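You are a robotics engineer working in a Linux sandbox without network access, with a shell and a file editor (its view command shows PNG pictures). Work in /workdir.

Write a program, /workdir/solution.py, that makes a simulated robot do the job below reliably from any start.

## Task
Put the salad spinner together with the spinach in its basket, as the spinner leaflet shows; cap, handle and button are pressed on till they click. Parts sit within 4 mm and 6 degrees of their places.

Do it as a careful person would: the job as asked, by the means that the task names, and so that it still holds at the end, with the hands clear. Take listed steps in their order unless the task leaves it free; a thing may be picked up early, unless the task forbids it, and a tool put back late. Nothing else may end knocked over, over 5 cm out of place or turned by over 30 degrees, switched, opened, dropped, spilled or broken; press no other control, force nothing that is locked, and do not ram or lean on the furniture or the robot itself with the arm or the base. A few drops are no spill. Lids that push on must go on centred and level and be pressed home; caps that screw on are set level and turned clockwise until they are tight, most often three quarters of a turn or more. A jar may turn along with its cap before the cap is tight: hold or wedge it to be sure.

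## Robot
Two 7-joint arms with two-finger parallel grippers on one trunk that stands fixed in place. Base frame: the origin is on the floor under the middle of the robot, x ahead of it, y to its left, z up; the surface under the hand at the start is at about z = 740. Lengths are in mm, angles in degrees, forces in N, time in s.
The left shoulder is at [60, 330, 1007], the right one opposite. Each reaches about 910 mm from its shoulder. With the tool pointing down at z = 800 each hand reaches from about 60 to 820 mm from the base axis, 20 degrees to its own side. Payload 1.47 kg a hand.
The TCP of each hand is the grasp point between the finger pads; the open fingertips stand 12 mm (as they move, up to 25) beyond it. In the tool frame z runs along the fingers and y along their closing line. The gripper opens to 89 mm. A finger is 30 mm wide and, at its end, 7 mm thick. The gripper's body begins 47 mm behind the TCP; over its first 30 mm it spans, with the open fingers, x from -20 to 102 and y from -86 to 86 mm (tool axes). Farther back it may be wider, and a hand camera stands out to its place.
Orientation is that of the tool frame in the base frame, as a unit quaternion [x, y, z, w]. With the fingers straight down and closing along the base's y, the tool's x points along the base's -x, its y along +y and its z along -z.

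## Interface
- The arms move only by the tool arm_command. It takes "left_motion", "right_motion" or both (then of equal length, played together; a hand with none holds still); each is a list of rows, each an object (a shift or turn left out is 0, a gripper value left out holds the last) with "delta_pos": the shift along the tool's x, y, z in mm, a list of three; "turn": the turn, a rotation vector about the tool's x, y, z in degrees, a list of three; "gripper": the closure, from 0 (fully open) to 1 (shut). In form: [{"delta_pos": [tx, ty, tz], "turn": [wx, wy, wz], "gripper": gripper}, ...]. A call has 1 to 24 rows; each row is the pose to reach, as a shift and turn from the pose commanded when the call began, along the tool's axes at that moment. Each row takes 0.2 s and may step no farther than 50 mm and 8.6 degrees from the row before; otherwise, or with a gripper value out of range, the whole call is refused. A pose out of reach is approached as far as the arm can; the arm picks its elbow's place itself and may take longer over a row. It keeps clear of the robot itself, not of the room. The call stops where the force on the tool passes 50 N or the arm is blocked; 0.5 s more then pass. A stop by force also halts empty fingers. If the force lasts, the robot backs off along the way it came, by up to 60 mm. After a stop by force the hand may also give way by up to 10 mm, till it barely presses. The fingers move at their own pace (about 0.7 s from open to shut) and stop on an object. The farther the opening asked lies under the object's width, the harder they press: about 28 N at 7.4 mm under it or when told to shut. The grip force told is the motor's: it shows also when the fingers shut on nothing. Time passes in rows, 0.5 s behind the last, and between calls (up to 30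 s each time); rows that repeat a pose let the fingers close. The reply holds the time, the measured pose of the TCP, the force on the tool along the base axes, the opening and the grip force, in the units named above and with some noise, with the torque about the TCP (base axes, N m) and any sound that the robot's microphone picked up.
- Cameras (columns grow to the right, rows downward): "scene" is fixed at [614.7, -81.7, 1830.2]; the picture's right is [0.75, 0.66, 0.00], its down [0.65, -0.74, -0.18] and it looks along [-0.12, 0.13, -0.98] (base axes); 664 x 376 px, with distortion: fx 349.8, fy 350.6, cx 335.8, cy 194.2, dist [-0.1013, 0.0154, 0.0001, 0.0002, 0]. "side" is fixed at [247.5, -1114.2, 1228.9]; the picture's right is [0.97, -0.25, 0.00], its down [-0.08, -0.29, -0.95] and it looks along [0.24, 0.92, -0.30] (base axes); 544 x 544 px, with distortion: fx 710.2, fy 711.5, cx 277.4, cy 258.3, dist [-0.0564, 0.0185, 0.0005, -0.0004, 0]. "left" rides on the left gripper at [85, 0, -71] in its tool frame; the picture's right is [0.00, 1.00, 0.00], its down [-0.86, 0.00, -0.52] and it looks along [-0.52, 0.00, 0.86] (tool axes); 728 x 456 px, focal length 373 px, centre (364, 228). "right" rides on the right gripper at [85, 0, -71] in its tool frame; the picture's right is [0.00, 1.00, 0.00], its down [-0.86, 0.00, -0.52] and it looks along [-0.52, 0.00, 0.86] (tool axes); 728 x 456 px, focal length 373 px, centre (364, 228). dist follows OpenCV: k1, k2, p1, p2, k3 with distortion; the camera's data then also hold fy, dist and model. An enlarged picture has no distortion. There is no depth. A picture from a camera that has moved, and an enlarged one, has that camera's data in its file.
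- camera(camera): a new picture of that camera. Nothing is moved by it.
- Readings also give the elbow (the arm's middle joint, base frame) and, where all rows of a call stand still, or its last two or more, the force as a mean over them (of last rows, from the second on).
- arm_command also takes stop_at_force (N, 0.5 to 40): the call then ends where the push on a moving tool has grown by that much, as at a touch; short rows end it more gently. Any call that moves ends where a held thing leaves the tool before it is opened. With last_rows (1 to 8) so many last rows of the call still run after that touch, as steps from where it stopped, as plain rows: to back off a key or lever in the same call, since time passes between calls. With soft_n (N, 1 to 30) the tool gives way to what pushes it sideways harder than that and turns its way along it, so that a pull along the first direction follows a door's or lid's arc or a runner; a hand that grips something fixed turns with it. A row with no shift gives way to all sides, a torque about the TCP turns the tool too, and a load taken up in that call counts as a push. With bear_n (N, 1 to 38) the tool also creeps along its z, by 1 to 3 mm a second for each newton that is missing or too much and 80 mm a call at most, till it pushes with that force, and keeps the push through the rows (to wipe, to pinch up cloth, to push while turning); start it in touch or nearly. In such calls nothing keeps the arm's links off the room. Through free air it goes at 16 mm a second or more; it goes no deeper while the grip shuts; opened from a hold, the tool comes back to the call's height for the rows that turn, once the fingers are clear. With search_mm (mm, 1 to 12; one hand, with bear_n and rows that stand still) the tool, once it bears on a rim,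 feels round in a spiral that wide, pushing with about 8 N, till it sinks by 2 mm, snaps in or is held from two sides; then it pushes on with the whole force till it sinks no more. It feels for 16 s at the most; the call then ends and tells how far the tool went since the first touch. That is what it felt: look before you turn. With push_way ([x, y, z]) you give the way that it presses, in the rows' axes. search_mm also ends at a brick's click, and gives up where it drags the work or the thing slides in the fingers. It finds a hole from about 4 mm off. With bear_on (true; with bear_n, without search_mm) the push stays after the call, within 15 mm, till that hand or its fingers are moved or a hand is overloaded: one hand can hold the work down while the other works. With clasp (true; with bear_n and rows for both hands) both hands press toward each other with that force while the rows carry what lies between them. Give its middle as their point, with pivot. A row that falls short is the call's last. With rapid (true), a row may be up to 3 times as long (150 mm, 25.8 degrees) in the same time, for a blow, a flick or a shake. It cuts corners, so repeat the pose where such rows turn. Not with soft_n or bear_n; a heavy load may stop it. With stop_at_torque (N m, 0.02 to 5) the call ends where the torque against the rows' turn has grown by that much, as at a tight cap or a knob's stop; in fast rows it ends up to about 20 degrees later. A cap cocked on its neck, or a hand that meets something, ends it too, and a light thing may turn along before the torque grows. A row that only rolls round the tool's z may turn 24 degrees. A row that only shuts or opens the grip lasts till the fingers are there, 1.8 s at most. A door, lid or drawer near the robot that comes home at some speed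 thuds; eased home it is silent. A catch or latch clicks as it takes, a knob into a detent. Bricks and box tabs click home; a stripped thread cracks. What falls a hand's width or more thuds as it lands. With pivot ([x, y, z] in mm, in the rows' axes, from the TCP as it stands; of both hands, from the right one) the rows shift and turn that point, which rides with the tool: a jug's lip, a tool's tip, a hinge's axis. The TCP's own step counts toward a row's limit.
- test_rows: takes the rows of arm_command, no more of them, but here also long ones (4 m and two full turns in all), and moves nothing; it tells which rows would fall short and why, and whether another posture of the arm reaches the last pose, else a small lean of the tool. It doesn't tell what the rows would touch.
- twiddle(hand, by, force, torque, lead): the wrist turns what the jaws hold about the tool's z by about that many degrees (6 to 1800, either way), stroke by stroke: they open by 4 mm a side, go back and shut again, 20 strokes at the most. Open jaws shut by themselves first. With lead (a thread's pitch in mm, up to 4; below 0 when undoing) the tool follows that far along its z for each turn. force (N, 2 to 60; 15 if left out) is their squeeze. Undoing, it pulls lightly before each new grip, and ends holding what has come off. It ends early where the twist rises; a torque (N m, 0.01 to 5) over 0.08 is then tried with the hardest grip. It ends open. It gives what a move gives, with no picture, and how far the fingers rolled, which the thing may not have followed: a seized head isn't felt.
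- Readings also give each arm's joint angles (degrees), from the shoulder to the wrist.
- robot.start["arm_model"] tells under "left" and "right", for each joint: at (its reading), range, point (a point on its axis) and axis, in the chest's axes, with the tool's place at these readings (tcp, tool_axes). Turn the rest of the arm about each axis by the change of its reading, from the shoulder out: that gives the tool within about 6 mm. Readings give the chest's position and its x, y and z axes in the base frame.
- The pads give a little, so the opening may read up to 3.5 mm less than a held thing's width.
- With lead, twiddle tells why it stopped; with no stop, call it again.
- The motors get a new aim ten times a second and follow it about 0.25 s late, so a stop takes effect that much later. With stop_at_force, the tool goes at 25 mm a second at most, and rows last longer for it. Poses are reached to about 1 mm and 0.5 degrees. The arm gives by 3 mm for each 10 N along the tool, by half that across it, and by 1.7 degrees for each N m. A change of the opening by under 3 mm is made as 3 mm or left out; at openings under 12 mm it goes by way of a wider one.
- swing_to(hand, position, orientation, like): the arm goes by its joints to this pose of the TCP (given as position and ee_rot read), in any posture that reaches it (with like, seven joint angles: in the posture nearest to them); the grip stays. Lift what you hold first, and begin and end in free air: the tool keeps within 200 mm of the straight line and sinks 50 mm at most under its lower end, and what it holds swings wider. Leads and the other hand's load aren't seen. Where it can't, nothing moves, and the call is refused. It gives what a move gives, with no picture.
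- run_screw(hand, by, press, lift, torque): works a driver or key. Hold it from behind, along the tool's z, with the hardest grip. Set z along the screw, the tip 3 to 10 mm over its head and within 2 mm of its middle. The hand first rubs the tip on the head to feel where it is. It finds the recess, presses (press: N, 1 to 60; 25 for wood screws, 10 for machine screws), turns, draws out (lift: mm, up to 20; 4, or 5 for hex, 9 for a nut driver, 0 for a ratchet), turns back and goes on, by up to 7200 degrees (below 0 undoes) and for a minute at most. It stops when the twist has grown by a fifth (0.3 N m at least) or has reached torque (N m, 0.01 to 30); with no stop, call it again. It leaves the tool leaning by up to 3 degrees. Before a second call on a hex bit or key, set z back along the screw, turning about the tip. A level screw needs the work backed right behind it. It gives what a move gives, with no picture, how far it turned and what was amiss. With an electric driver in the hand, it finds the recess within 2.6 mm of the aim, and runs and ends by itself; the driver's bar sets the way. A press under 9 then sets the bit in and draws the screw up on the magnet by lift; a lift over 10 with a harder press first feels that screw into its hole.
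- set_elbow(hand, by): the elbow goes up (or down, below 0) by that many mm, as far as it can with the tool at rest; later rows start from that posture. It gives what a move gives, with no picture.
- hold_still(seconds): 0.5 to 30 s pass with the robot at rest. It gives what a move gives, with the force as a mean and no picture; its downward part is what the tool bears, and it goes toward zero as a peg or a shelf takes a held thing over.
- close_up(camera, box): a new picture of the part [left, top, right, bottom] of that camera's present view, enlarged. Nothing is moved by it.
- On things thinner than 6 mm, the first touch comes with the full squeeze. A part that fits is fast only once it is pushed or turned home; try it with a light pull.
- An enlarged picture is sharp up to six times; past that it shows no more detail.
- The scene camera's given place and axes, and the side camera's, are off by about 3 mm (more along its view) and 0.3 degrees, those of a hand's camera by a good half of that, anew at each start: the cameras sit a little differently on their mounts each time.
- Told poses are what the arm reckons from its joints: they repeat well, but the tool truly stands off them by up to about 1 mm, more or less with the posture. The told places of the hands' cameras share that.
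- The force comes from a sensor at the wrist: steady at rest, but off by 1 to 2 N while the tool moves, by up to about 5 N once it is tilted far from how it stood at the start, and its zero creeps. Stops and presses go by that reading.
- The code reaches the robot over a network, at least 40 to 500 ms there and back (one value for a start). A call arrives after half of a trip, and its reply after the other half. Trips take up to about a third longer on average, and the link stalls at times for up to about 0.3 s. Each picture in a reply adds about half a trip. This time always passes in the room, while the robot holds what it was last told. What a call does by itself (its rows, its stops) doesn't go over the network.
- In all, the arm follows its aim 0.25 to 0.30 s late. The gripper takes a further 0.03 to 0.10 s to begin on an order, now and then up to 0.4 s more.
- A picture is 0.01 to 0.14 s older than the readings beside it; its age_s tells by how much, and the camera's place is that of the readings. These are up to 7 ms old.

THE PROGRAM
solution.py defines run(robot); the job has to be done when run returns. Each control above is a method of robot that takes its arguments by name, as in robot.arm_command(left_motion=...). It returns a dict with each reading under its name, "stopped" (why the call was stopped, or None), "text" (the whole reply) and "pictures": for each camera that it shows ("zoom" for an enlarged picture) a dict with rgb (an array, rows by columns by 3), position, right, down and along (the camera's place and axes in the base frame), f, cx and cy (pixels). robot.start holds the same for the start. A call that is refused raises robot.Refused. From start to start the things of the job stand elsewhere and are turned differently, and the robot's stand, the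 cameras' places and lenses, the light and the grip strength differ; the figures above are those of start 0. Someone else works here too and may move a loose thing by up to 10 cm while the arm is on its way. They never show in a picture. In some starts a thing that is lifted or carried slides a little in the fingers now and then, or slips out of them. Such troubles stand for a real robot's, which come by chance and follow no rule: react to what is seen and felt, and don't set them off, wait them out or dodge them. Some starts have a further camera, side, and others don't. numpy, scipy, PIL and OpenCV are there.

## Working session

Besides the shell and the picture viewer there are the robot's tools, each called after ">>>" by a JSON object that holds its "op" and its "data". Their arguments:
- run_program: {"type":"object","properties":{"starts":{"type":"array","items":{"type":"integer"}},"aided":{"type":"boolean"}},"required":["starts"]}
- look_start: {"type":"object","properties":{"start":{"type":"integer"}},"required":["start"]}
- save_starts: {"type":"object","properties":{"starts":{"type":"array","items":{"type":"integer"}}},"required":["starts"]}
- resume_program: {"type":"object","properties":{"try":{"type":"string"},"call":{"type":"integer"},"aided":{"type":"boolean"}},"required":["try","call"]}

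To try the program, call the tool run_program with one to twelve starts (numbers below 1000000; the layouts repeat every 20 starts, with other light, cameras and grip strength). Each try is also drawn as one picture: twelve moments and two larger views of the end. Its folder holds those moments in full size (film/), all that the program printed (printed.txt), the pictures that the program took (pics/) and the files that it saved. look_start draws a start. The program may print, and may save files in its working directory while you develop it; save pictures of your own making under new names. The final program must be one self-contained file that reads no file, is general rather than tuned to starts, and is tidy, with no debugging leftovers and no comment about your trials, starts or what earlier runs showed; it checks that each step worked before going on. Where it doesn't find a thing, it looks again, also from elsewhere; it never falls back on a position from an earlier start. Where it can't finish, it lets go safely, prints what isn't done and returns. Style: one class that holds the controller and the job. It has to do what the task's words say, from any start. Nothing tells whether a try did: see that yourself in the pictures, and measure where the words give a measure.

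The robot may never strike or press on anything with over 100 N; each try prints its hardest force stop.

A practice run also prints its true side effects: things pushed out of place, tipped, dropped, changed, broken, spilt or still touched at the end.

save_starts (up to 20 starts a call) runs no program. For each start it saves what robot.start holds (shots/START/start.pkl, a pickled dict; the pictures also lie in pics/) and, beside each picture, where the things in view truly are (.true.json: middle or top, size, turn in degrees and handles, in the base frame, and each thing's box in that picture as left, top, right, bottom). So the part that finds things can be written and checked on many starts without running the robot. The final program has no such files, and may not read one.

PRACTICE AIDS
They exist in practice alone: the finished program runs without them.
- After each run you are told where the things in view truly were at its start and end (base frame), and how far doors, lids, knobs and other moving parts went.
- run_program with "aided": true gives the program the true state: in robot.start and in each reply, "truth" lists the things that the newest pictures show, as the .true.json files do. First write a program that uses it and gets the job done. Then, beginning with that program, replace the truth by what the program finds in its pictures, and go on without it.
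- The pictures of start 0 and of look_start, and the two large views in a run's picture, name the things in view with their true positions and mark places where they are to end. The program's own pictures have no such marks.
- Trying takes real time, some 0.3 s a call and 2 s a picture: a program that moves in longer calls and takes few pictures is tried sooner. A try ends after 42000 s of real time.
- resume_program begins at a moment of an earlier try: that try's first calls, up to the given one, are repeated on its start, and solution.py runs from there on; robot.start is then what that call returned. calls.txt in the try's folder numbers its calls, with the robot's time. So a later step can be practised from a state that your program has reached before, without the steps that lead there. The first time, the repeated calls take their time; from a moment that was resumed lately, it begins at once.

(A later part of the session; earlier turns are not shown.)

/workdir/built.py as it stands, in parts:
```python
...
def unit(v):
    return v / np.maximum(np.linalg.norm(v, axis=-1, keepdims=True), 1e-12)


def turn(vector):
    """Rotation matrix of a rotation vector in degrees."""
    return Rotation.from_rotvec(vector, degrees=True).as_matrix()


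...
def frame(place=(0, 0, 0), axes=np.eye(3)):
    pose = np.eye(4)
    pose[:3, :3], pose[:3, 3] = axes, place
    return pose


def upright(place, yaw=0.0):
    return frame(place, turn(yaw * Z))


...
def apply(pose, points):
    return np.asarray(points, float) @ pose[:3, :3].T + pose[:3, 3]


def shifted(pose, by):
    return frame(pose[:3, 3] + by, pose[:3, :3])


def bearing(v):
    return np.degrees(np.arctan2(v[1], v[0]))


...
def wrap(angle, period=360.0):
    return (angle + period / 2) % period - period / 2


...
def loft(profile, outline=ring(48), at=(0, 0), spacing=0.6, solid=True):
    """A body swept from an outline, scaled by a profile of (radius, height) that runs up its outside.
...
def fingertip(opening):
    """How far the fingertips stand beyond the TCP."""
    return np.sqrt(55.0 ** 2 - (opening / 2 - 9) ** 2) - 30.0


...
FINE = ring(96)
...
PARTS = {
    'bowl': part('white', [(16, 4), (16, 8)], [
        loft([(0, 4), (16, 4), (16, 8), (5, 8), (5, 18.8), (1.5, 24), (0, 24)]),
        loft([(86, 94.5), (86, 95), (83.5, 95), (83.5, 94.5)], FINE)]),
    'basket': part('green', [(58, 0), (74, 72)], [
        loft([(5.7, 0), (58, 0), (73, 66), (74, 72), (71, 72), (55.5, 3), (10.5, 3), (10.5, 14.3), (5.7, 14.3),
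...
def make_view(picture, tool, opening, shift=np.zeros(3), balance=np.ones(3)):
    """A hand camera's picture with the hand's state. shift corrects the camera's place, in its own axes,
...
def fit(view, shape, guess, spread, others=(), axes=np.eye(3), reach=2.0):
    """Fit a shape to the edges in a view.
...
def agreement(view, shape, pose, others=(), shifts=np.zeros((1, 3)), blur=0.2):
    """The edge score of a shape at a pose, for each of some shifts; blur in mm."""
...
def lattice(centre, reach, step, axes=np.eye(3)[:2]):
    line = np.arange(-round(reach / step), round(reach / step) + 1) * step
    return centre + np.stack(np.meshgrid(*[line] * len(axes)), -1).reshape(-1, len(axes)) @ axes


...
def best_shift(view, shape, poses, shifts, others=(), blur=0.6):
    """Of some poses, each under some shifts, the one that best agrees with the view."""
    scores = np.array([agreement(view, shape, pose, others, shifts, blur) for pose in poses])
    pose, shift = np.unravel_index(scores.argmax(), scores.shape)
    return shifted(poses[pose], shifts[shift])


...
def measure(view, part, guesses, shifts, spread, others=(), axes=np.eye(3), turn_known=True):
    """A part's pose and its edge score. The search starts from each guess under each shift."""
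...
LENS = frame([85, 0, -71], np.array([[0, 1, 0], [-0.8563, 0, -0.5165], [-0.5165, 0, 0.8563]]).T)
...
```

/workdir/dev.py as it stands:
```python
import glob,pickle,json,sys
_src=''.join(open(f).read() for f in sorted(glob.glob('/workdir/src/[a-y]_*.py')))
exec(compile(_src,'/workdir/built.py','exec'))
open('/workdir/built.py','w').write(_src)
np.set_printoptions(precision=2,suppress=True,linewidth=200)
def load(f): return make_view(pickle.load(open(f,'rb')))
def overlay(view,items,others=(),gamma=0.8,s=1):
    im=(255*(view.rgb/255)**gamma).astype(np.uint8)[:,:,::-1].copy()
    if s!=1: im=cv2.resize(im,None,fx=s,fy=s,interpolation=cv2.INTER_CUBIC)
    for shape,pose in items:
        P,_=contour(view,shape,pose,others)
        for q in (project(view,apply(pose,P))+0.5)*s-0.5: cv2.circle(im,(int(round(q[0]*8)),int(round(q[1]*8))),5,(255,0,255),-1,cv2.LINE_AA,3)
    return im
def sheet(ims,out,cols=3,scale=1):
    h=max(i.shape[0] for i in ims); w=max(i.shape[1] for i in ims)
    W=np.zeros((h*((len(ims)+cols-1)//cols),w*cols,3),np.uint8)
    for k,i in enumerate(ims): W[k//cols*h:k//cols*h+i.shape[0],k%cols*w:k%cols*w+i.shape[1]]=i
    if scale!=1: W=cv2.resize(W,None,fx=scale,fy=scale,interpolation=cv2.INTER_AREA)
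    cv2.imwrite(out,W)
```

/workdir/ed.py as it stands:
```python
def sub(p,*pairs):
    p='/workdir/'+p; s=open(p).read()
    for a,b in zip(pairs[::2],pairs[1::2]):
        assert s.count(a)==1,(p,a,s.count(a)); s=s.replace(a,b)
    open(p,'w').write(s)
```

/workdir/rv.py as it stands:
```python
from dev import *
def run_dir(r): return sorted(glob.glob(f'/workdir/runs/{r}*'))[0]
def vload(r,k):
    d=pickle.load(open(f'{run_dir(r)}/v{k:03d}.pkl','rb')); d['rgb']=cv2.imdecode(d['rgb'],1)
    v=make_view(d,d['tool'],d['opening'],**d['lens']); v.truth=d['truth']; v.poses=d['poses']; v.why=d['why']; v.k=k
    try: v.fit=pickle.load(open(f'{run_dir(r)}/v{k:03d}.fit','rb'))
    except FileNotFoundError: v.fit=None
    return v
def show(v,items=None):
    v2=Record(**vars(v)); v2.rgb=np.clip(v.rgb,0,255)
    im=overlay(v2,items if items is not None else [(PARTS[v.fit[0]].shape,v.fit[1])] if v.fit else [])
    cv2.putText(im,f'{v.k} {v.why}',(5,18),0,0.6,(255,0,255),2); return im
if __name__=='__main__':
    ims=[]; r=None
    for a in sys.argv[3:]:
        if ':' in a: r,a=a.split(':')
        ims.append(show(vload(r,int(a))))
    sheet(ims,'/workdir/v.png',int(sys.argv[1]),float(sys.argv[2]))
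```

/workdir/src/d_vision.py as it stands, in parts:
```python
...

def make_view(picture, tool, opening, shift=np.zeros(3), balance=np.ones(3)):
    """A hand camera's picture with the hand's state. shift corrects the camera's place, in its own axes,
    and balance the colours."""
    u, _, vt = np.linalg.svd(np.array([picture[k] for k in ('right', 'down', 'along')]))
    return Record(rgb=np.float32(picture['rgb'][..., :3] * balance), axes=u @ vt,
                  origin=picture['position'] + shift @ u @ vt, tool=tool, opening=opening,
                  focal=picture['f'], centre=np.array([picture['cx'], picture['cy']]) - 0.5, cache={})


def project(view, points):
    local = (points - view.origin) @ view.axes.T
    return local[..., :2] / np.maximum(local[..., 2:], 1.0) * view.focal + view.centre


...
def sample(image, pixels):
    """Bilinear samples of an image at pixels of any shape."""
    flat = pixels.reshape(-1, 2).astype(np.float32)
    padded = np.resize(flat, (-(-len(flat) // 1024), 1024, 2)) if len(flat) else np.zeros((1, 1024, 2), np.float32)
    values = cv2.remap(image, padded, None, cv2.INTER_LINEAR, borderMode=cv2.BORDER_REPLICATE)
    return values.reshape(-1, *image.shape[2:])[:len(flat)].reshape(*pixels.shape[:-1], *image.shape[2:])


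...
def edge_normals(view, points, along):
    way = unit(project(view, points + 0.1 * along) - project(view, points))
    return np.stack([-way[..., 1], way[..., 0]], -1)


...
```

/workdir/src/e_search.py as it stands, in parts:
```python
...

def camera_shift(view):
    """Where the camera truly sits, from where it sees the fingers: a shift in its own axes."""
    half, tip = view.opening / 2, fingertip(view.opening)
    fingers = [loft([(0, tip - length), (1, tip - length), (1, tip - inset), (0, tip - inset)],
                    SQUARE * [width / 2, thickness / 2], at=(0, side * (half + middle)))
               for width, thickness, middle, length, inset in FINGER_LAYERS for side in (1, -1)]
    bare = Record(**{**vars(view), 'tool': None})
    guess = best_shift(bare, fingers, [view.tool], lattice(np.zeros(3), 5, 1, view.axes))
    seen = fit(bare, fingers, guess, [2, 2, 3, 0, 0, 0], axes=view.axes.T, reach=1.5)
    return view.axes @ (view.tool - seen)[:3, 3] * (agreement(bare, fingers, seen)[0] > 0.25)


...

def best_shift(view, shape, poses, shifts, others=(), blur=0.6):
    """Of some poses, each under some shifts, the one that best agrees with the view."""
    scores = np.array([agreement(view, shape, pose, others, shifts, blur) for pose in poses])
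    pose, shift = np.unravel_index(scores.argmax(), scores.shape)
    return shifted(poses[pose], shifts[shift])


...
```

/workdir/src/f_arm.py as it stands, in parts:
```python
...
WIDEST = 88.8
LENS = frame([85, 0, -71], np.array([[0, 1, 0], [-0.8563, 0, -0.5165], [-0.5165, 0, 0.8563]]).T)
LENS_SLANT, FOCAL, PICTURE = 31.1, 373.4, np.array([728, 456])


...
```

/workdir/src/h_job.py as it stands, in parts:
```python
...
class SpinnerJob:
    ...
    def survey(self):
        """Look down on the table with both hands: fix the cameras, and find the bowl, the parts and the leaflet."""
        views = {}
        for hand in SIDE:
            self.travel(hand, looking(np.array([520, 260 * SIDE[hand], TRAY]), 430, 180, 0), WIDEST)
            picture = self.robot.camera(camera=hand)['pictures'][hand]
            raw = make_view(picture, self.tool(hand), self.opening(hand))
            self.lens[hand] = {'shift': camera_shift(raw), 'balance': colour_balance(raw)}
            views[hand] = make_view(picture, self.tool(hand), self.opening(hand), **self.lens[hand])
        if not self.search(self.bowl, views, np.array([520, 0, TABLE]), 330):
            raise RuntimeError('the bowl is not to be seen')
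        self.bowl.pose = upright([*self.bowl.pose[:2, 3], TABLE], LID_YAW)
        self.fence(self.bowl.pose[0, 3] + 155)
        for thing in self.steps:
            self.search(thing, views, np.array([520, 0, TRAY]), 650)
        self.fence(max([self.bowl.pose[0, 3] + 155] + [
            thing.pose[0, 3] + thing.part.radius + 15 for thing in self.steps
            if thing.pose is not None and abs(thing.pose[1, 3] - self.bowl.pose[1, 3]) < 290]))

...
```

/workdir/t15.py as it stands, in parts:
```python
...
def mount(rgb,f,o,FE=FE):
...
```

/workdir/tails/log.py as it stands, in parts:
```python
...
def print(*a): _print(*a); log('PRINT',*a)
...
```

```bash
cd /workdir && cat > t16.py <<'EOF'
from t15 import *
import os
for r in ['018_start3','018_start0','017_start0']:
  raw=lambda k: pickle.load(open(f'{run_dir(r)}/v{k:03d}.pkl','rb'))
  L={}
  for k,h in ((2,'left'),(4,'right')):
    d=raw(k); L[tuple(d['lens']['shift'])]=h,mount(cv2.imdecode(d['rgb'],1),d['f'],d['opening'])[0]
  E={}
  for k in range(5,70):
    if not os.path.exists(f'{run_dir(r)}/v{k:03d}.fit'): continue
    d=raw(k); d['rgb']=cv2.imdecode(d['rgb'],1); kind,pose=pickle.load(open(f'{run_dir(r)}/v{k:03d}.fit','rb'))
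    if d['why'][0] in('sight_seat',) or kind in('handle',): continue
    h,sh=L[tuple(d['lens']['shift'])]; P=PARTS[kind]
    T=[t for t in d['truth'] if t['name'].endswith(kind)]
    if not T: continue
    t=T[0]; hh=47.5 if kind=='bowl' else P.height/2
    cov=[(PARTS[n].shape,p) for n,p,s in d['poses'] if s and n not in(kind,'spinach')]
    out=[]
    for hyp in 'ab':
        dd=dict(d)
        if hyp=='b':
            C=d['tool']@LENS; dd.update(position=C[:3,3],right=C[:3,0],down=C[:3,1],along=C[:3,2])
        v=make_view(dd,d['tool'],d['opening'],shift=sh,balance=d['lens']['balance'])
        g=shifted(pose,t['centre']-apply(pose,hh*Z))
        p,s=measure(v,P,[g],lattice(np.zeros(3),3,1,np.eye(3)),[5,5,5,.5,.5,3*bool(P.period)],cov)
        e=apply(p,hh*Z)-t['centre']; out+=[e,'%.2f'%s]
        if s>.45: E.setdefault((h,hyp),[]).append(e)
    print(r,k,h,d['why'][0][:10],kind,'yaw %.0f'%wrap(bearing(d['tool'][:3,1])-90),'d %.0f'%np.linalg.norm(v.origin-t['centre']),*out)
  for q,e in E.items(): print(q,np.mean(e,0),np.std(e,0))
EOF
python3 t16.py | sed 's/  */ /g'
```

```text
018_start3 5 left identify bowl yaw 180 d 463 [2. 0.85 0.79] 0.62 [2.24 1.01 0.6 ] 0.62
018_start3 6 left identify basket yaw 180 d 415 [1.99 0.98 1.52] 0.70 [1.85 1.2 1.2 ] 0.70
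018_start3 10 left identify disc yaw 180 d 419 [1.73 0.69 1.68] 0.83 [1.56 0.64 0.93] 0.83
018_start3 11 right identify lid yaw -180 d 441 [-0.53 0.71 -2.24] 0.81 [ 2.07 -0.18 -0.71] 0.81
018_start3 12 right identify gear yaw -180 d 438 [-1.71 0.26 -2.52] 0.71 [ 0.58 -0.45 -2.04] 0.71
018_start3 13 left identify wheel yaw 180 d 574 [ 1.65 -0.54 -0.63] 0.60 [ 2.23 -0.73 -1.08] 0.60
018_start3 14 right identify cap yaw -180 d 448 [-0.78 -0.46 -5.18] 0.86 [ 1.37 -1.18 -3.91] 0.86
018_start3 16 right identify button yaw -180 d 457 [-0.24 -0.67 -6.03] 0.84 [ 2.01 -1.65 -5.2 ] 0.84
018_start3 17 left inspect bowl yaw -180 d 321 [1.99 0.04 0.57] 0.67 [ 1.46 -0.07 -0.26] 0.66
018_start3 19 left identify basket yaw 180 d 364 [2.07 0.99 0.96] 0.69 [1.67 1.06 0.39] 0.67
018_start3 20 left inspect basket yaw 150 d 170 [1.66 0.64 0.85] 0.66 [1.62 1.09 0.27] 0.66
018_start3 21 left measure_ho basket yaw 150 d 109 [1.3 0.19 1.11] 0.47 [1.74 0.88 0.08] 0.46
018_start3 22 right spinner_at bowl yaw 90 d 464 [-1.27 0.15 -0.12] 0.32 [ 0.71 -0.69 -0.24] 0.32
018_start3 23 left inspect basket yaw 150 d 288 [0.99 0.19 0.92] 0.70 [ 0.73 0.2 -0.03] 0.70
018_start3 27 right spinner_at basket yaw 90 d 467 [-2.14 0.97 -0.62] 0.57 [-0.24 0.56 -0.73] 0.56
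018_start3 28 right spinner_at basket yaw 90 d 467 [-2.2 0.66 -0.56] 0.57 [-0.09 0.13 -0.67] 0.57
018_start3 33 right spinner_at basket yaw 90 d 466 [-1.57 1.53 -0.67] 0.63 [ 0.41 0.89 -0.79] 0.62
018_start3 38 right spinner_at basket yaw 90 d 466 [-1.81 1.6 -0.64] 0.61 [ 0.15 0.84 -0.87] 0.61
018_start3 40 left inspect basket yaw -150 d 320 [1.29 0.42 0.64] 0.72 [ 0.98 -0.03 -0.19] 0.71
018_start3 42 left identify disc yaw -150 d 380 [1.29 0.28 1.39] 0.82 [0.55 0.32 0.58] 0.82
018_start3 43 left inspect disc yaw -84 d 158 [ 1.63 -0.37 1.67] 0.73 [ 1.17 -0.18 0.99] 0.73
018_start3 44 left measure_ho disc yaw -90 d 131 [ 1.87 -0.37 1.37] 0.73 [1.55 0.19 0.52] 0.72
018_start3 45 right spinner_at basket yaw 90 d 466 [-2.08 -0.7 -0.27] 0.33 [-0.11 -0.9 -0.43] 0.33
018_start3 46 left measure_ho disc yaw -90 d 131 [ 1.56 -0.28 1.13] 0.73 [ 0.89 -0.08 0.45] 0.74
018_start3 47 right spinner_at basket yaw 90 d 466 [-2.6 -2.7 1.93] 0.34 [-0.65 -3.01 1.63] 0.34
018_start3 48 left inspect disc yaw -180 d 291 [1.53 0.84 1.97] 0.66 [1.28 0.63 1.01] 0.68
018_start3 49 right inspect disc yaw -180 d 323 [-1.48 0.58 0.06] 0.78 [ 0.45 -0.59 0.53] 0.79
018_start3 51 right identify lid yaw 180 d 386 [-1.61 0.22 0.27] 0.81 [0.28 0.15 1.27] 0.81
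018_start3 52 right inspect lid yaw 180 d 163 [-1.76 0.03 -0.76] 0.75 [ 0.11 -0.3 -0.56] 0.74
018_start3 53 right measure_ho lid yaw 179 d 137 [-1.63 0.02 -0.57] 0.72 [-0.2 -0.35 0.37] 0.70
018_start3 54 left spinner_at disc yaw -90 d 432 [1.84 2.96 2.61] 0.24 [-0.14 -0.74 -1.12] 0.33
018_start3 55 right measure_ho lid yaw 179 d 136 [-1.78 0.34 -0.78] 0.70 [-0.6 -0.63 -1.04] 0.70
018_start3 56 left spinner_at disc yaw -90 d 432 [1.93 2.45 2.32] 0.33 [1.03 0.64 0.51] 0.33
018_start3 57 right inspect lid yaw -150 d 306 [-1.37 -0.33 0.3 ] 0.77 [-0.27 -1.16 0.49] 0.77
018_start3 59 right identify gear yaw -180 d 394 [-1.83 0.46 -1.37] 0.86 [-0.22 0.5 -1.09] 0.86
018_start3 60 right inspect gear yaw 156 d 148 [-2.08 0.57 -1.4 ] 0.64 [-0.89 0.23 -1.57] 0.64
018_start3 61 right measure_ho gear yaw -166 d 128 [-1.33 0.37 -1.2 ] 0.62 [ 0.27 -0.39 -0.7 ] 0.67
018_start3 63 right inspect gear yaw -150 d 205 [-1.25 0.59 -1. ] 0.68 [ 0.23 0.07 -0.81] 0.69
018_start3 65 right identify wheel yaw -150 d 390 [-1.45 0.45 -1.09] 0.82 [-0.15 0.04 -0.72] 0.83
018_start3 66 right inspect wheel yaw 150 d 153 [-2.27 0.79 -1.12] 0.59 [-0.87 0.23 -1.1 ] 0.62
018_start3 67 right measure_ho wheel yaw 177 d 131 [-1.74 0.4 -1.39] 0.63 [-0.28 0.17 -1.43] 0.70
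018_start3 69 right inspect wheel yaw 180 d 228 [-1.68 0.27 -1.5 ] 0.63 [-0.45 -0.3 -1.36] 0.64
('left', 'a') [1.64 0.3 1.06] [0.31 0.5 0.6 ]
('left', 'b') [1.43 0.41 0.36] [0.49 0.55 0.58]
('right', 'a') [-1.56 0.42 -1.36] [0.5 0.53 1.5 ]
('right', 'b') [ 0.17 -0.15 -1.03] [0.77 0.63 1.35]
018_start0 5 left identify bowl yaw 180 d 426 [ 0.98 -1.27 0.58] 0.68 [ 0.7 -0.25 -0.53] 0.68
018_start0 6 left identify basket yaw 180 d 408 [-0.27 -0.63 -0.34] 0.70 [-0.36 0.32 -0.8 ] 0.69
018_start0 10 left identify disc yaw 180 d 436 [-0.84 -0.75 -0.59] 0.79 [-0.67 0.48 -1.12] 0.79
018_start0 11 right identify lid yaw -180 d 433 [-0.55 0.79 -1.4 ] 0.83 [1.97 1.28 0.04] 0.82
018_start0 12 right identify gear yaw -180 d 421 [-1.37 -0.18 -1.7 ] 0.79 [ 0.99 0.39 -1.47] 0.79
018_start0 13 right identify wheel yaw -180 d 431 [-1.85 0.78 -2.41] 0.51 [ 0.72 1.41 -1.58] 0.56
018_start0 14 right identify cap yaw -180 d 441 [-0.61 -0.16 -2.3 ] 0.84 [ 1.94 0.29 -1.86] 0.84
018_start0 16 right identify button yaw -180 d 420 [-1.84 -0.4 -2.61] 0.89 [ 0.45 0.32 -2.21] 0.89
018_start0 17 left inspect bowl yaw -180 d 323 [ 0.78 -1.3 -0.33] 0.68 [ 1.27 0.06 -0.79] 0.67
018_start0 19 left identify basket yaw -150 d 365 [-0.23 -0.53 -0.13] 0.69 [-0.09 -0.72 -1.22] 0.69
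018_start0 20 left inspect basket yaw -150 d 170 [-0.02 0.09 0.44] 0.70 [-0.47 0.69 -0.7 ] 0.70
018_start0 21 left measure_ho basket yaw -150 d 108 [ 0.45 -0.12 -0.13] 0.56 [ 0.06 0.86 -1.65] 0.55
018_start0 22 right spinner_at bowl yaw 90 d 459 [-0.87 -1.37 0.73] 0.36 [ 1. -1.57 1.51] 0.36
018_start0 23 left inspect basket yaw -150 d 288 [ 0.69 -0.38 0.05] 0.73 [ 0.27 0.42 -0.9 ] 0.73
018_start0 27 right spinner_at basket yaw 90 d 461 [-1.16 1.48 -0.59] 0.49 [0.47 1.26 0.16] 0.49
018_start0 32 right spinner_at basket yaw 90 d 461 [-1.11 1.73 -0.7 ] 0.54 [0.68 1.42 0.08] 0.54
018_start0 37 right spinner_at basket yaw 90 d 461 [-1.24 1.62 -0.7 ] 0.55 [0.72 1.44 0.1 ] 0.53
018_start0 39 left inspect basket yaw -150 d 321 [ 0.72 -0.68 0.26] 0.65 [ 0.45 0.5 -0.63] 0.65
018_start0 41 left identify disc yaw -120 d 382 [-0.56 -1.5 -0.49] 0.85 [-0.8 -0.5 -1.24] 0.84
018_start0 42 left inspect disc yaw 180 d 157 [-0.82 -0.75 1.18] 0.77 [-1.37 -0.15 -0.16] 0.77
018_start0 43 left measure_ho disc yaw 180 d 131 [-0.01 -0.1 -0.09] 0.81 [-0.64 0.49 -1.59] 0.80
018_start0 44 right spinner_at basket yaw 90 d 461 [-1.15 1.55 -0.39] 0.26 [0.68 1.14 0.1 ] 0.27
018_start0 46 right spinner_at basket yaw 90 d 461 [-2.25 -3.6 2.8 ] 0.33 [-0.51 -4.25 3.96] 0.32
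018_start0 47 right spinner_at basket yaw 90 d 461 [-1.39 0.33 0.19] 0.25 [1.14 3.9 0.51] 0.26
018_start0 48 right spinner_at basket yaw 90 d 461 [-1.18 1.54 -0.61] 0.29 [0.72 1.4 0.13] 0.28
018_start0 49 left measure_ho disc yaw 180 d 131 [-0.1 -0.22 0.61] 0.80 [-0.54 0.27 -0.78] 0.80
018_start0 50 right spinner_at basket yaw 90 d 461 [-1.15 1.44 -0.46] 0.25 [ 0.55 0.73 -0.03] 0.31
018_start0 52 right spinner_at basket yaw 90 d 461 [-1.95 -3.13 2.05] 0.48 [-0.26 -3.72 3.09] 0.47
018_start0 53 right spinner_at basket yaw 90 d 461 [-0.91 -0.25 3.44] 0.21 [1. 2.64 1.58] 0.29
018_start0 54 right spinner_at basket yaw 90 d 461 [-1.14 1.41 -0.4 ] 0.27 [ 0.54 1.09 -0.46] 0.32
018_start0 55 left measure_ho disc yaw 180 d 131 [ 0.22 -0.57 -0.21] 0.80 [-0.22 -0.06 -1.05] 0.80
018_start0 56 right spinner_at basket yaw 90 d 461 [-1.18 1.42 -0.48] 0.28 [0.63 1.41 0.01] 0.26
018_start0 58 right spinner_at basket yaw 90 d 461 [-2.13 -3.6 2.57] 0.35 [-0.33 -3.64 3.19] 0.36
018_start0 59 right spinner_at basket yaw 90 d 461 [-1.1 0.86 2.39] 0.23 [ 0.01 -0.66 4.09] 0.19
018_start0 60 right spinner_at basket yaw 90 d 461 [-1.19 1.27 -0.64] 0.33 [ 0.62 1.37 -0.12] 0.31
018_start0 61 left measure_ho disc yaw -180 d 132 [ 0.24 -0.33 0.15] 0.77 [-0.52 0.07 -0.59] 0.80
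018_start0 62 right spinner_at basket yaw 90 d 461 [-1.17 1.61 -0.48] 0.25 [ 0.7 1.24 -0.06] 0.28
018_start0 64 right spinner_at basket yaw 90 d 461 [-2.04 -3.27 2.06] 0.52 [-0.3 -3.53 2.87] 0.50
018_start0 65 right spinner_at basket yaw 90 d 461 [-0.74 3.65 0.24] 0.29 [ 0.13 -1.57 5.41] 0.19
018_start0 66 right spinner_at basket yaw 90 d 461 [-1.15 1.36 -0.59] 0.29 [ 0.67 0.85 -0.12] 0.31
018_start0 67 left measure_ho disc yaw 180 d 132 [ 0.19 -0.08 -0.06] 0.81 [ 0.17 0.71 -1.07] 0.80
018_start0 68 right spinner_at basket yaw 90 d 461 [-1.16 1.51 -0.39] 0.26 [0.68 0.81 0.04] 0.33
('left', 'a') [ 0.09 -0.57 0.05] [0.54 0.45 0.45]
('left', 'b') [-0.17 0.2 -0.93] [0.63 0.43 0.38]
('right', 'a') [-1.37 -0.07 -0.83] [0.51 1.73 1.6 ]
('right', 'b') [ 0.74 0.06 -0.08] [0.72 1.9 1.75]
017_start0 5 left identify bowl yaw -180 d 426 [ 0.99 -1.19 0.57] 0.68 [ 0.83 -0.02 -0.42] 0.69
017_start0 6 left identify basket yaw -180 d 408 [-0.36 -0.58 -0.31] 0.70 [-0.35 0.54 -0.63] 0.70
017_start0 10 left identify disc yaw -180 d 437 [-0.79 -0.71 -0.41] 0.81 [-0.65 0.61 -1.01] 0.79
017_start0 11 right identify lid yaw -180 d 433 [-0.57 0.8 -1.47] 0.82 [ 1.26 1.2 -0.43] 0.82
017_start0 12 right identify gear yaw -180 d 421 [-1.34 -0.18 -1.64] 0.79 [ 0.18 0.31 -1.05] 0.78
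017_start0 13 right identify wheel yaw -180 d 431 [-1.83 0.78 -2.38] 0.56 [ 0.01 1.34 -1.21] 0.58
017_start0 14 right identify cap yaw -180 d 441 [-0.67 -0.14 -2.08] 0.87 [ 1. 0.12 -1.55] 0.87
017_start0 16 right identify button yaw -180 d 421 [-1.82 -0.37 -2.6 ] 0.89 [-0.3 0.31 -1.75] 0.89
017_start0 17 left inspect bowl yaw -180 d 322 [ 1.09 -0.89 -0.39] 0.68 [ 0.78 -0.36 -1.12] 0.67
017_start0 19 left identify basket yaw -150 d 366 [-0.06 -0.36 -0.19] 0.69 [-0.07 0.34 -1.37] 0.70
017_start0 20 left inspect basket yaw 120 d 181 [-0.32 -0.51 -0.16] 0.74 [-0.48 0.04 -0.81] 0.74
017_start0 21 left inspect bowl yaw 120 d 321 [ 0.32 -0.49 -0.35] 0.67 [-0.01 0.17 -1.22] 0.67
017_start0 23 left identify basket yaw 120 d 367 [-0.33 -0.4 -0.5 ] 0.69 [-0.33 -0.39 -0.87] 0.69
017_start0 24 left inspect basket yaw -105 d 170 [ 0.18 -0.45 0.17] 0.70 [-0.46 0.05 -0.69] 0.69
017_start0 25 left measure_ho basket yaw -105 d 107 [ 0.14 0.23 -0.33] 0.55 [-0.58 0.68 -1.02] 0.58
017_start0 26 right inspect bowl yaw 90 d 460 [-1.17 -1.13 0.69] 0.33 [ 0.77 -1.75 1.3 ] 0.33
017_start0 27 left inspect basket yaw -120 d 287 [-0.02 -1.03 0.03] 0.76 [-0.33 -0.12 -0.98] 0.76
017_start0 34 right inspect basket yaw 90 d 463 [-2.12 0.25 -0.29] 0.53 [-0.08 -0.52 0.13] 0.56
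017_start0 38 right inspect basket yaw 90 d 463 [-2.34 1.01 -0.25] 0.66 [-0.37 0.22 0.14] 0.68
017_start0 42 right inspect basket yaw 90 d 465 [-2.06 0.65 -0.36] 0.61 [-0.1 0.3 0.22] 0.64
017_start0 43 left inspect basket yaw -180 d 321 [-0.06 -0.74 0.08] 0.72 [-0.08 -0.02 -0.88] 0.72
017_start0 45 left identify disc yaw -120 d 380 [-0.38 -1.32 -0.51] 0.83 [-0.07 0.24 -0.96] 0.83
017_start0 46 left inspect disc yaw -180 d 146 [-0.5 0.17 1.5 ] 0.76 [-0.93 0.8 0.38] 0.79
017_start0 47 left measure_ho disc yaw -180 d 127 [ 0.29 -0.01 0.8 ] 0.64 [0.79 1.05 0.79] 0.65
017_start0 48 right inspect basket yaw 90 d 464 [-1.8 -0.7 -0.39] 0.35 [-0.04 -1.72 0.36] 0.36
017_start0 49 left inspect disc yaw 180 d 289 [-0.67 -0.95 0.7 ] 0.73 [-1.06 -0.05 -0.18] 0.72
017_start0 50 right inspect disc yaw -150 d 316 [-2.26 -0.38 0.59] 0.82 [ 0.09 -0.48 1.13] 0.81
017_start0 52 right identify lid yaw 150 d 380 [-1.51 0.39 1.58] 0.82 [0.13 0.88 1.85] 0.82
017_start0 53 right inspect lid yaw -180 d 165 [-1.03 0.97 0.53] 0.75 [-0.01 0.68 0.63] 0.75
017_start0 54 right measure_ho lid yaw -179 d 139 [-1.28 0.91 -0.43] 0.70 [0.33 0.51 0.73] 0.73
017_start0 55 left inspect disc yaw -91 d 436 [ 1.3 -3.26 1.11] 0.27 [-0.48 -0.26 0.95] 0.29
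017_start0 56 right inspect lid yaw -150 d 301 [-1.33 0.32 -0.11] 0.82 [0.5 0.28 0.86] 0.83
017_start0 58 right identify gear yaw 150 d 386 [-1.52 0.45 -1.15] 0.66 [ 0.45 0.59 -1.93] 0.66
017_start0 59 right inspect gear yaw -179 d 130 [-1.27 0.83 -0.12] 0.55 [-0.2 0.39 -0.08] 0.55
017_start0 60 right measure_ho gear yaw 91 d 117 [-1.58 1.36 0.12] 0.57 [0.17 0.57 1.19] 0.58
017_start0 62 right measure_ho gear yaw 90 d 116 [-1.46 0.71 0.41] 0.58 [-0.31 0.56 0.69] 0.58
017_start0 64 right measure_ho gear yaw 81 d 117 [-1.1 1.08 -0.53] 0.57 [0.28 0.36 0.66] 0.58
017_start0 66 right measure_ho gear yaw 74 d 116 [-0.77 1.51 -0.26] 0.59 [0.65 1.06 0.56] 0.60
017_start0 68 right measure_ho gear yaw 67 d 117 [-1.03 1.59 -0.34] 0.55 [0.28 0.98 1.37] 0.56
('left', 'a') [-0.03 -0.58 0.04] [0.51 0.44 0.55]
('left', 'b') [-0.19 0.22 -0.69] [0.55 0.4 0.56]
('right', 'a') [-1.45 0.63 -0.54] [0.5 0.57 1.03]
('right', 'b') [0.2 0.48 0.11] [0.41 0.47 1.07]
```

```bash
cd /workdir && python3 rv.py 3 0.85 018_start3:22 27 45 54 018_start0:22 27 44 46 017_start0:55
```

```text
(no output)
```

View /workdir/v.png

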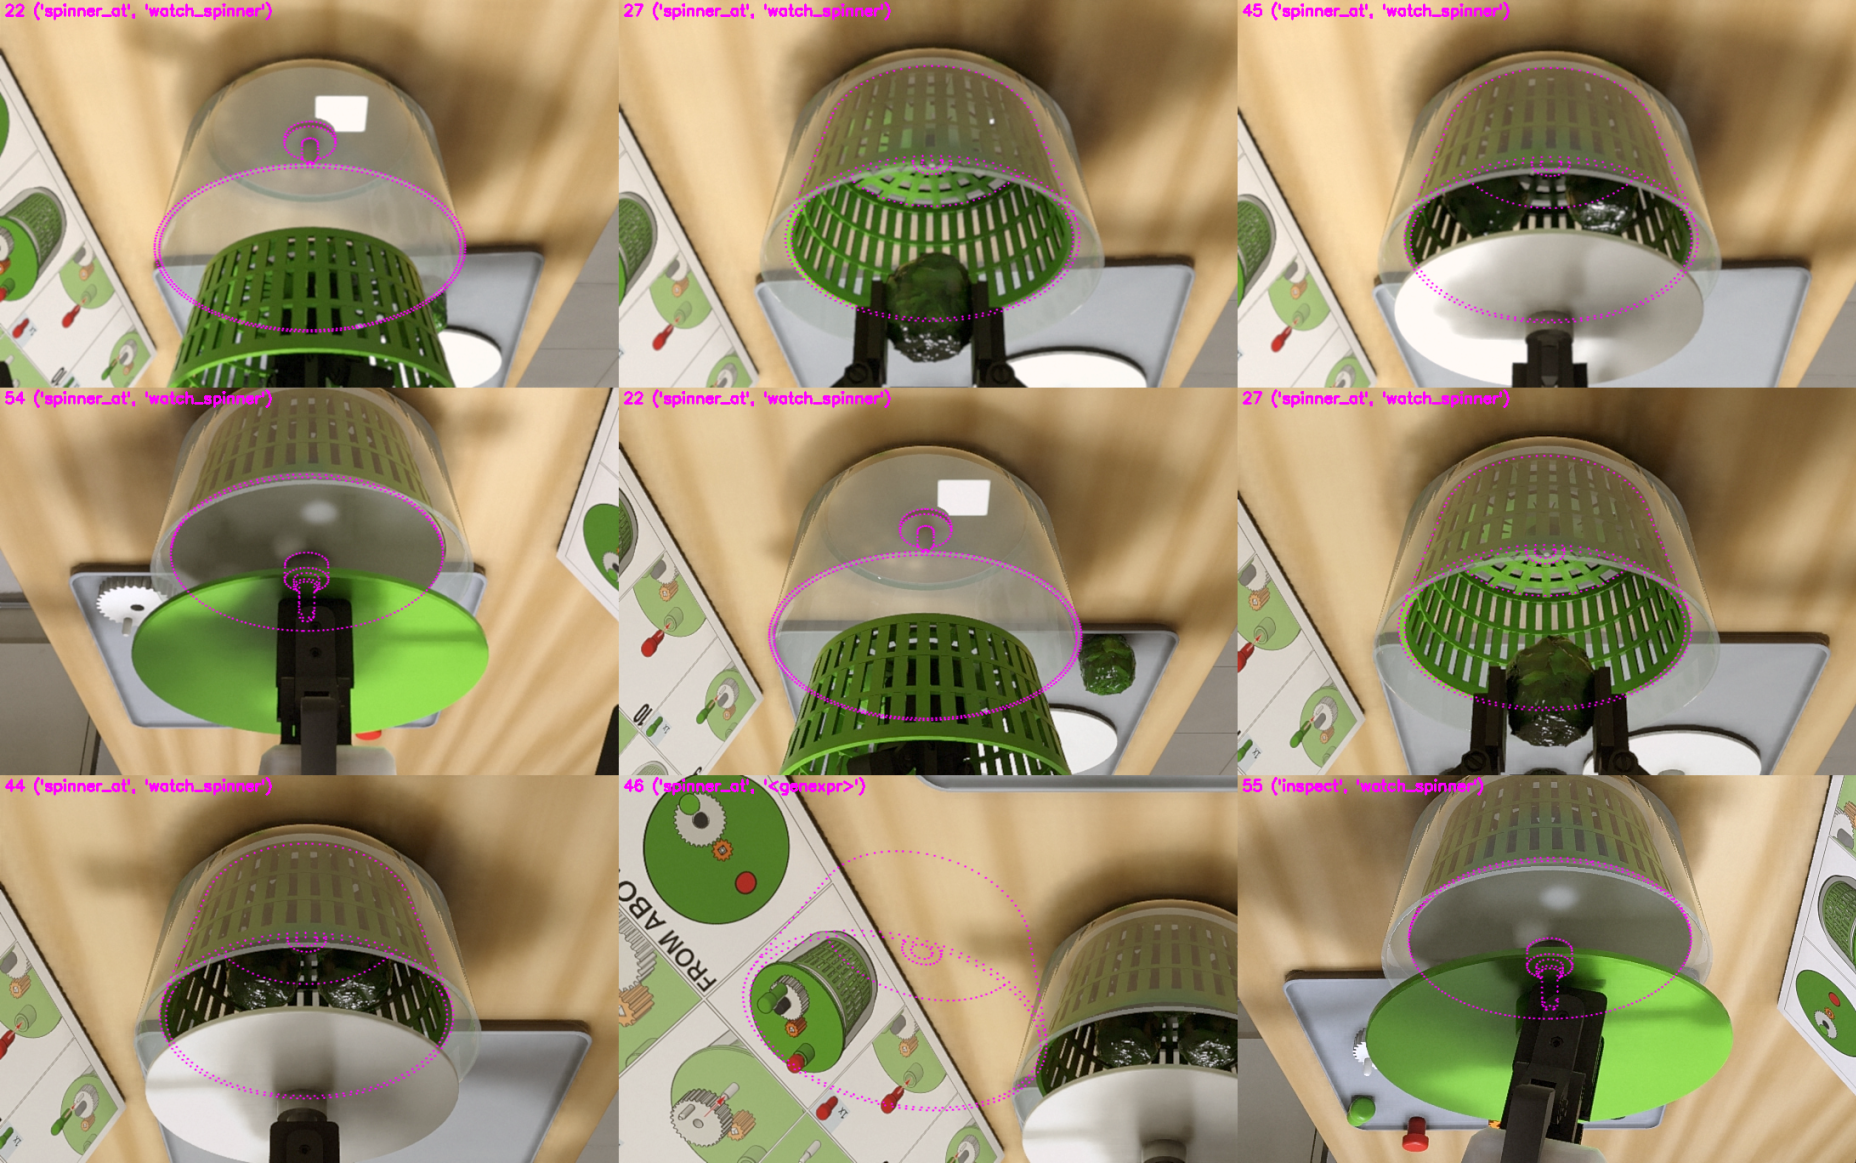

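```bash
cd /workdir
python3 - <<'EOF'
from ed import sub
s=open('src/e_search.py').read()
a=s.index('def camera_shift'); b=s.index('def best_shift')
s=s[:a]+'''FINGER_EDGES = np.array([[[11, 0, -1.55], [-10, 0, -1.55]], [[-14.4, 0, -7], [-14.4, 0, -30]],
                         [[15.2, 6.2, -1.8], [15.2, 3.6, -1.8]], [[15.2, 7.4, -16], [15.2, 7.4, -4]]])


def camera_mount(view):
    """Where a camera truly sits on its hand, from where it sees the outlines of the dark fingers."""
    ends = FINGER_EDGES + [0, view.opening / 2, fingertip(view.opening)]
    ends = apply(view.tool, np.vstack([ends, ends[:, ::-1] * [1, -1, 1]]))
    points = np.linspace(ends[:, 0], ends[:, 1], 16, axis=1).reshape(-1, 3)
    normals = edge_normals(view, points, np.repeat(unit(ends[:, 1] - ends[:, 0]), 16, 0))
    shift = np.zeros(3)
    for spacing in (0.7, 0.2, 0.05):
        light = cv2.GaussianBlur(view.rgb.mean(2), (0, 0), 0.8 + spacing)
        shifts = lattice(shift, 7 * spacing, spacing, view.axes * [[1], [1], [2.3]])
        pixels = project(view, points - shifts[:, None])
        contrast = sample(light, pixels + normals) - sample(light, pixels - normals)
        shift = shifts[np.sqrt(np.maximum(contrast, 0)).mean(1).argmax()]
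    return LENS @ frame(view.axes @ shift)


'''+s[b:]
open('src/e_search.py','w').write(s)
s=open('src/d_vision.py').read()
a=s.index('def make_view'); b=s.index('def project')
s=s[:a]+'''LENS = frame([85, 0, -71], turn(-31.1 * Y) @ turn(90 * Z))
LENS_SLANT, FOCAL, PICTURE = 31.1, 373.4, np.array([728, 456])


def make_view(picture, tool, opening, mount=LENS, balance=np.ones(3)):
    """A hand camera's picture with the hand's state; balance corrects its colours."""
    camera = tool @ mount
    return Record(rgb=np.float32(picture['rgb'][..., :3] * balance), axes=camera[:3, :3].T, origin=camera[:3, 3],
                  tool=tool, opening=opening, focal=picture['f'],
                  centre=np.array([picture['cx'], picture['cy']]) - 0.5, cache={})


'''+s[b:]
open('src/d_vision.py','w').write(s)
sub('src/f_arm.py','''LENS = frame([85, 0, -71], np.array([[0, 1, 0], [-0.8563, 0, -0.5165], [-0.5165, 0, 0.8563]]).T)
LENS_SLANT, FOCAL, PICTURE = 31.1, 373.4, np.array([728, 456])
''','')
sub('src/h_job.py',"{'shift': camera_shift(raw),","{'mount': camera_mount(raw),")
sub('rv.py',"    v=make_view(d,d['tool'],d['opening'],**d['lens'])","""    if 'shift' in d['lens']:
        for q in (2,4):
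            e=pickle.load(open(f'{run_dir(r)}/v{q:03d}.pkl','rb'))
            if (e['lens']['shift']==d['lens']['shift']).all():
                if (r,q) not in _M: e['rgb']=cv2.imdecode(e['rgb'],1); _M[r,q]=camera_mount(make_view(e,e['tool'],e['opening']))
                d['lens']=dict(mount=_M[r,q],balance=d['lens']['balance']); break
    v=make_view(d,d['tool'],d['opening'],**d['lens'])""","def vload","_M={}\ndef vload")
EOF
cat > t17.py <<'EOF'
from rv import *
print(LENS)
ims=[]
for r,k in [('018_start3',22),('018_start3',54),('018_start0',44),('017_start0',55)]:
    v=vload(r,k); c=[t for t in v.truth if t['name'].endswith('bowl')][0]['centre']; pose=upright([c[0],c[1],740])
    sh=[loft([(0,0),(70,0),(86,95),(83.5,95),(83.5,94)],FINE,solid=False)]
    v.rgb=np.clip(v.rgb,0,255)
    ims.append(overlay(v,[(sh,pose)],s=1.3))
sheet(ims,'v.png',2,1)
EOF
python3 t17.py; grep -h -o "stopped[^]]*" runs/01[678]*/log.txt | sed -E 's/[0-9]+/N/g' | sort | uniq -c
```

```text
[[  0.    -0.86  -0.52  85.  ]
 [  1.     0.     0.     0.  ]
 [  0.    -0.52   0.86 -71.  ]
 [  0.     0.     0.     1.  ]]
      5 stopped in row N (left hand): the force on the tool changed'
      2 stopped in row N (left hand): the held thing left the tool; the commanded pose is now the measured one'
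      1 stopped in row N (right hand): it sank and bears again, or is held from two sides; the commanded pose is now the measured one'
      7 stopped in row N (right hand): the force on the tool change'
      2 stopped: stopped in row N (left hand): the held thing left the tool; the commanded pose is now the measured one.
```

View /workdir/v.png

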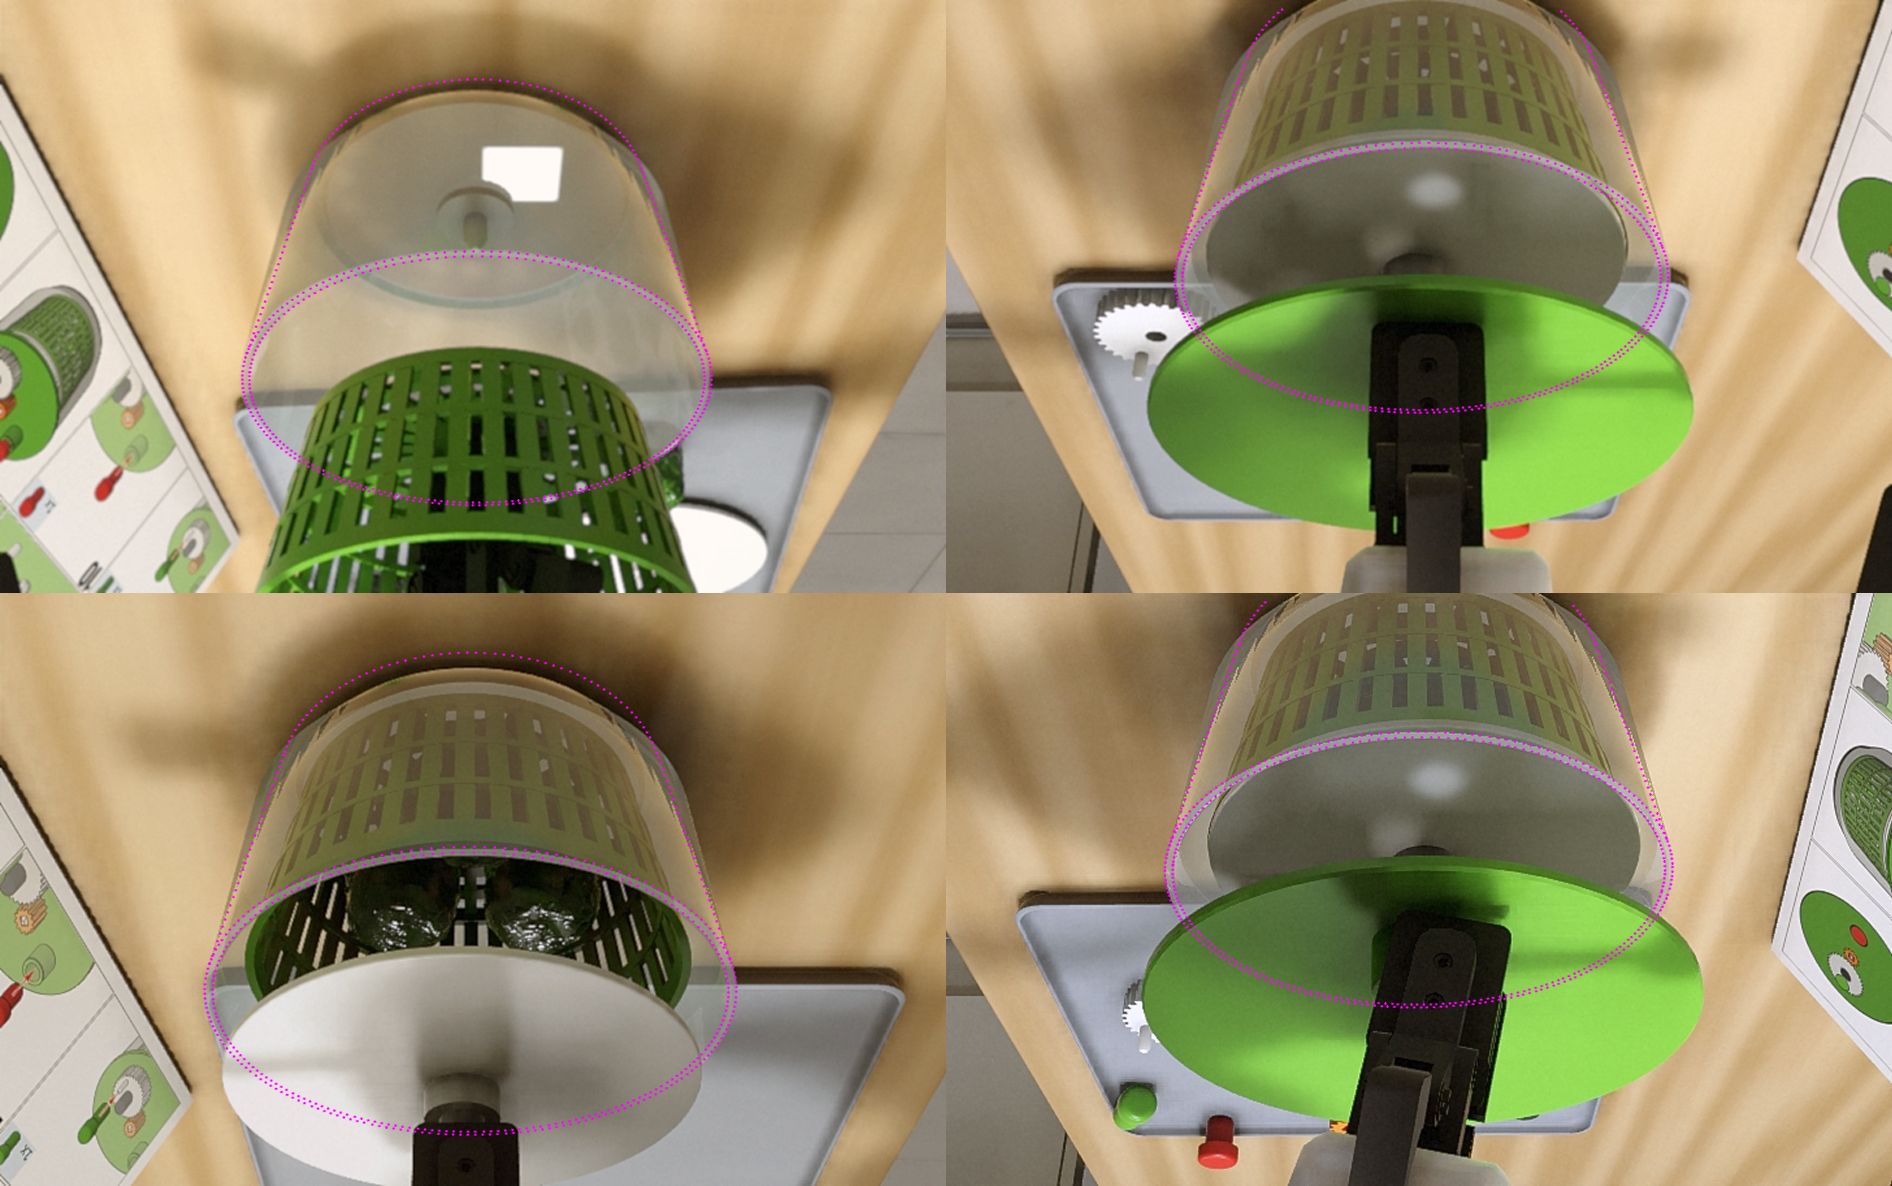

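```bash
cd /workdir && cat > t17.py <<'EOF'
from rv import *
import os
from scipy.optimize import minimize
V=[]
for r,ks in [('018_start3',[22,27,33,38,45,54,56]),('018_start0',[22,27,32,37,44,48]),('017_start0',[26,34,38,42,48,55])]:
  for k in ks:
    v=vload(r,k); c=[t for t in v.truth if t['name'].endswith('bowl')][0]['centre']; v.pose=upright([c[0],c[1],740]); V.append(v)
    v.cov=[(PARTS[n].shape,p) for n,p,s in v.poses if p is not None and p[2,3]>835 and not s and n!='spinach']
def shape(p): return [loft([(0,0),(p[0],0),(p[1],p[2]),(p[3],p[4]),(86,95),(83.5,95),(83.5,94.5)],FINE,solid=False)]
def sc(p): 
    sh=shape(p); return -np.mean([agreement(v,sh,v.pose,v.cov,lattice(np.zeros(3),1.5,.5),0.3).max() for v in V[::3]])
if __name__=='__main__':
  p=np.array([62,72,10,80,32.]); best=sc(p)
  for st in (2,2,1,1,.5):
    for i in range(5):
      for s in(1,-1):
        while True:
          q=p.copy(); q[i]+=s*st*(2 if i in(2,4) else 1); e=sc(q)
          if e<best: p,best=q,e
          else: break
    print(p,best,flush=True)
  sh=shape(p); ims=[]
  for v in V:
    pose=best_shift(v,sh,[v.pose],lattice(np.zeros(3),12,1),v.cov); pose=fit(v,sh,pose,[3,3,.5,0,0,0],v.cov)
    S=lattice(np.zeros(3),60,2); a=agreement(v,sh,v.pose,v.cov,S); far=np.linalg.norm(S,axis=1)>10
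    print(v.k,(pose-v.pose)[:3,3],agreement(v,sh,pose,v.cov),a[far].max())
    v.rgb=np.clip(v.rgb,0,255); ims.append(overlay(v,[(sh,pose)],v.cov,s=1.3))
  sheet([ims[i] for i in(0,5,11,14)],'v.png',2,1)
EOF
python3 t17.py
```

```text
[62. 72. 10. 80. 32.] -0.6076119515904087
[62. 72. 10. 80. 32.] -0.6076119515904087
[62. 73. 10. 80. 32.] -0.6115822732595978
[62. 73. 10. 80. 32.] -0.6115822732595978
[62. 73. 10. 80. 32.] -0.6115822732595978
22 [ 0.89 -0.44 -0.02] [0.56] 0.2002898260425016
27 [-0.18  0.01 -0.03] [0.54] 0.19658992244140805
33 [-0.09 -0.19 -0.02] [0.51] 0.18881929308367895
38 [-0.03 -0.45 -0.13] [0.57] 0.20447132609556729
45 [-0.09 -0.04 -0.03] [0.68] 0.5091128300697281
54 [ 0.63  0.55 -0.04] [0.65] 0.2611460973821188
56 [ 1.11  0.07 -0.  ] [0.69] 0.2831861414153321
22 [0.9  0.52 0.08] [0.59] 0.22162129439236236
27 [-0.51  0.82  0.1 ] [0.49] 0.22472197044463765
32 [-0.43  0.92 -0.01] [0.47] 0.24160995967990187
37 [-0.13  0.8   0.07] [0.52] 0.20921457201964594
44 [-0.21  0.85  0.03] [0.68] 0.508745871774758
48 [-0.23  0.86  0.04] [0.67] 0.5294593651949612
26 [0.54 0.28 0.  ] [0.59] 0.22739277063585217
34 [0.56 0.07 0.04] [0.5] 0.20265772032537796
38 [0.46 0.14 0.04] [0.58] 0.23316988787821352
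42 [-0.19  0.62  0.05] [0.58] 0.2555247581866623
48 [-0.33  0.52  0.09] [0.73] 0.4444548200985431
55 [ 0.35 -0.41 -0.09] [0.68] 0.2548539515555152
```

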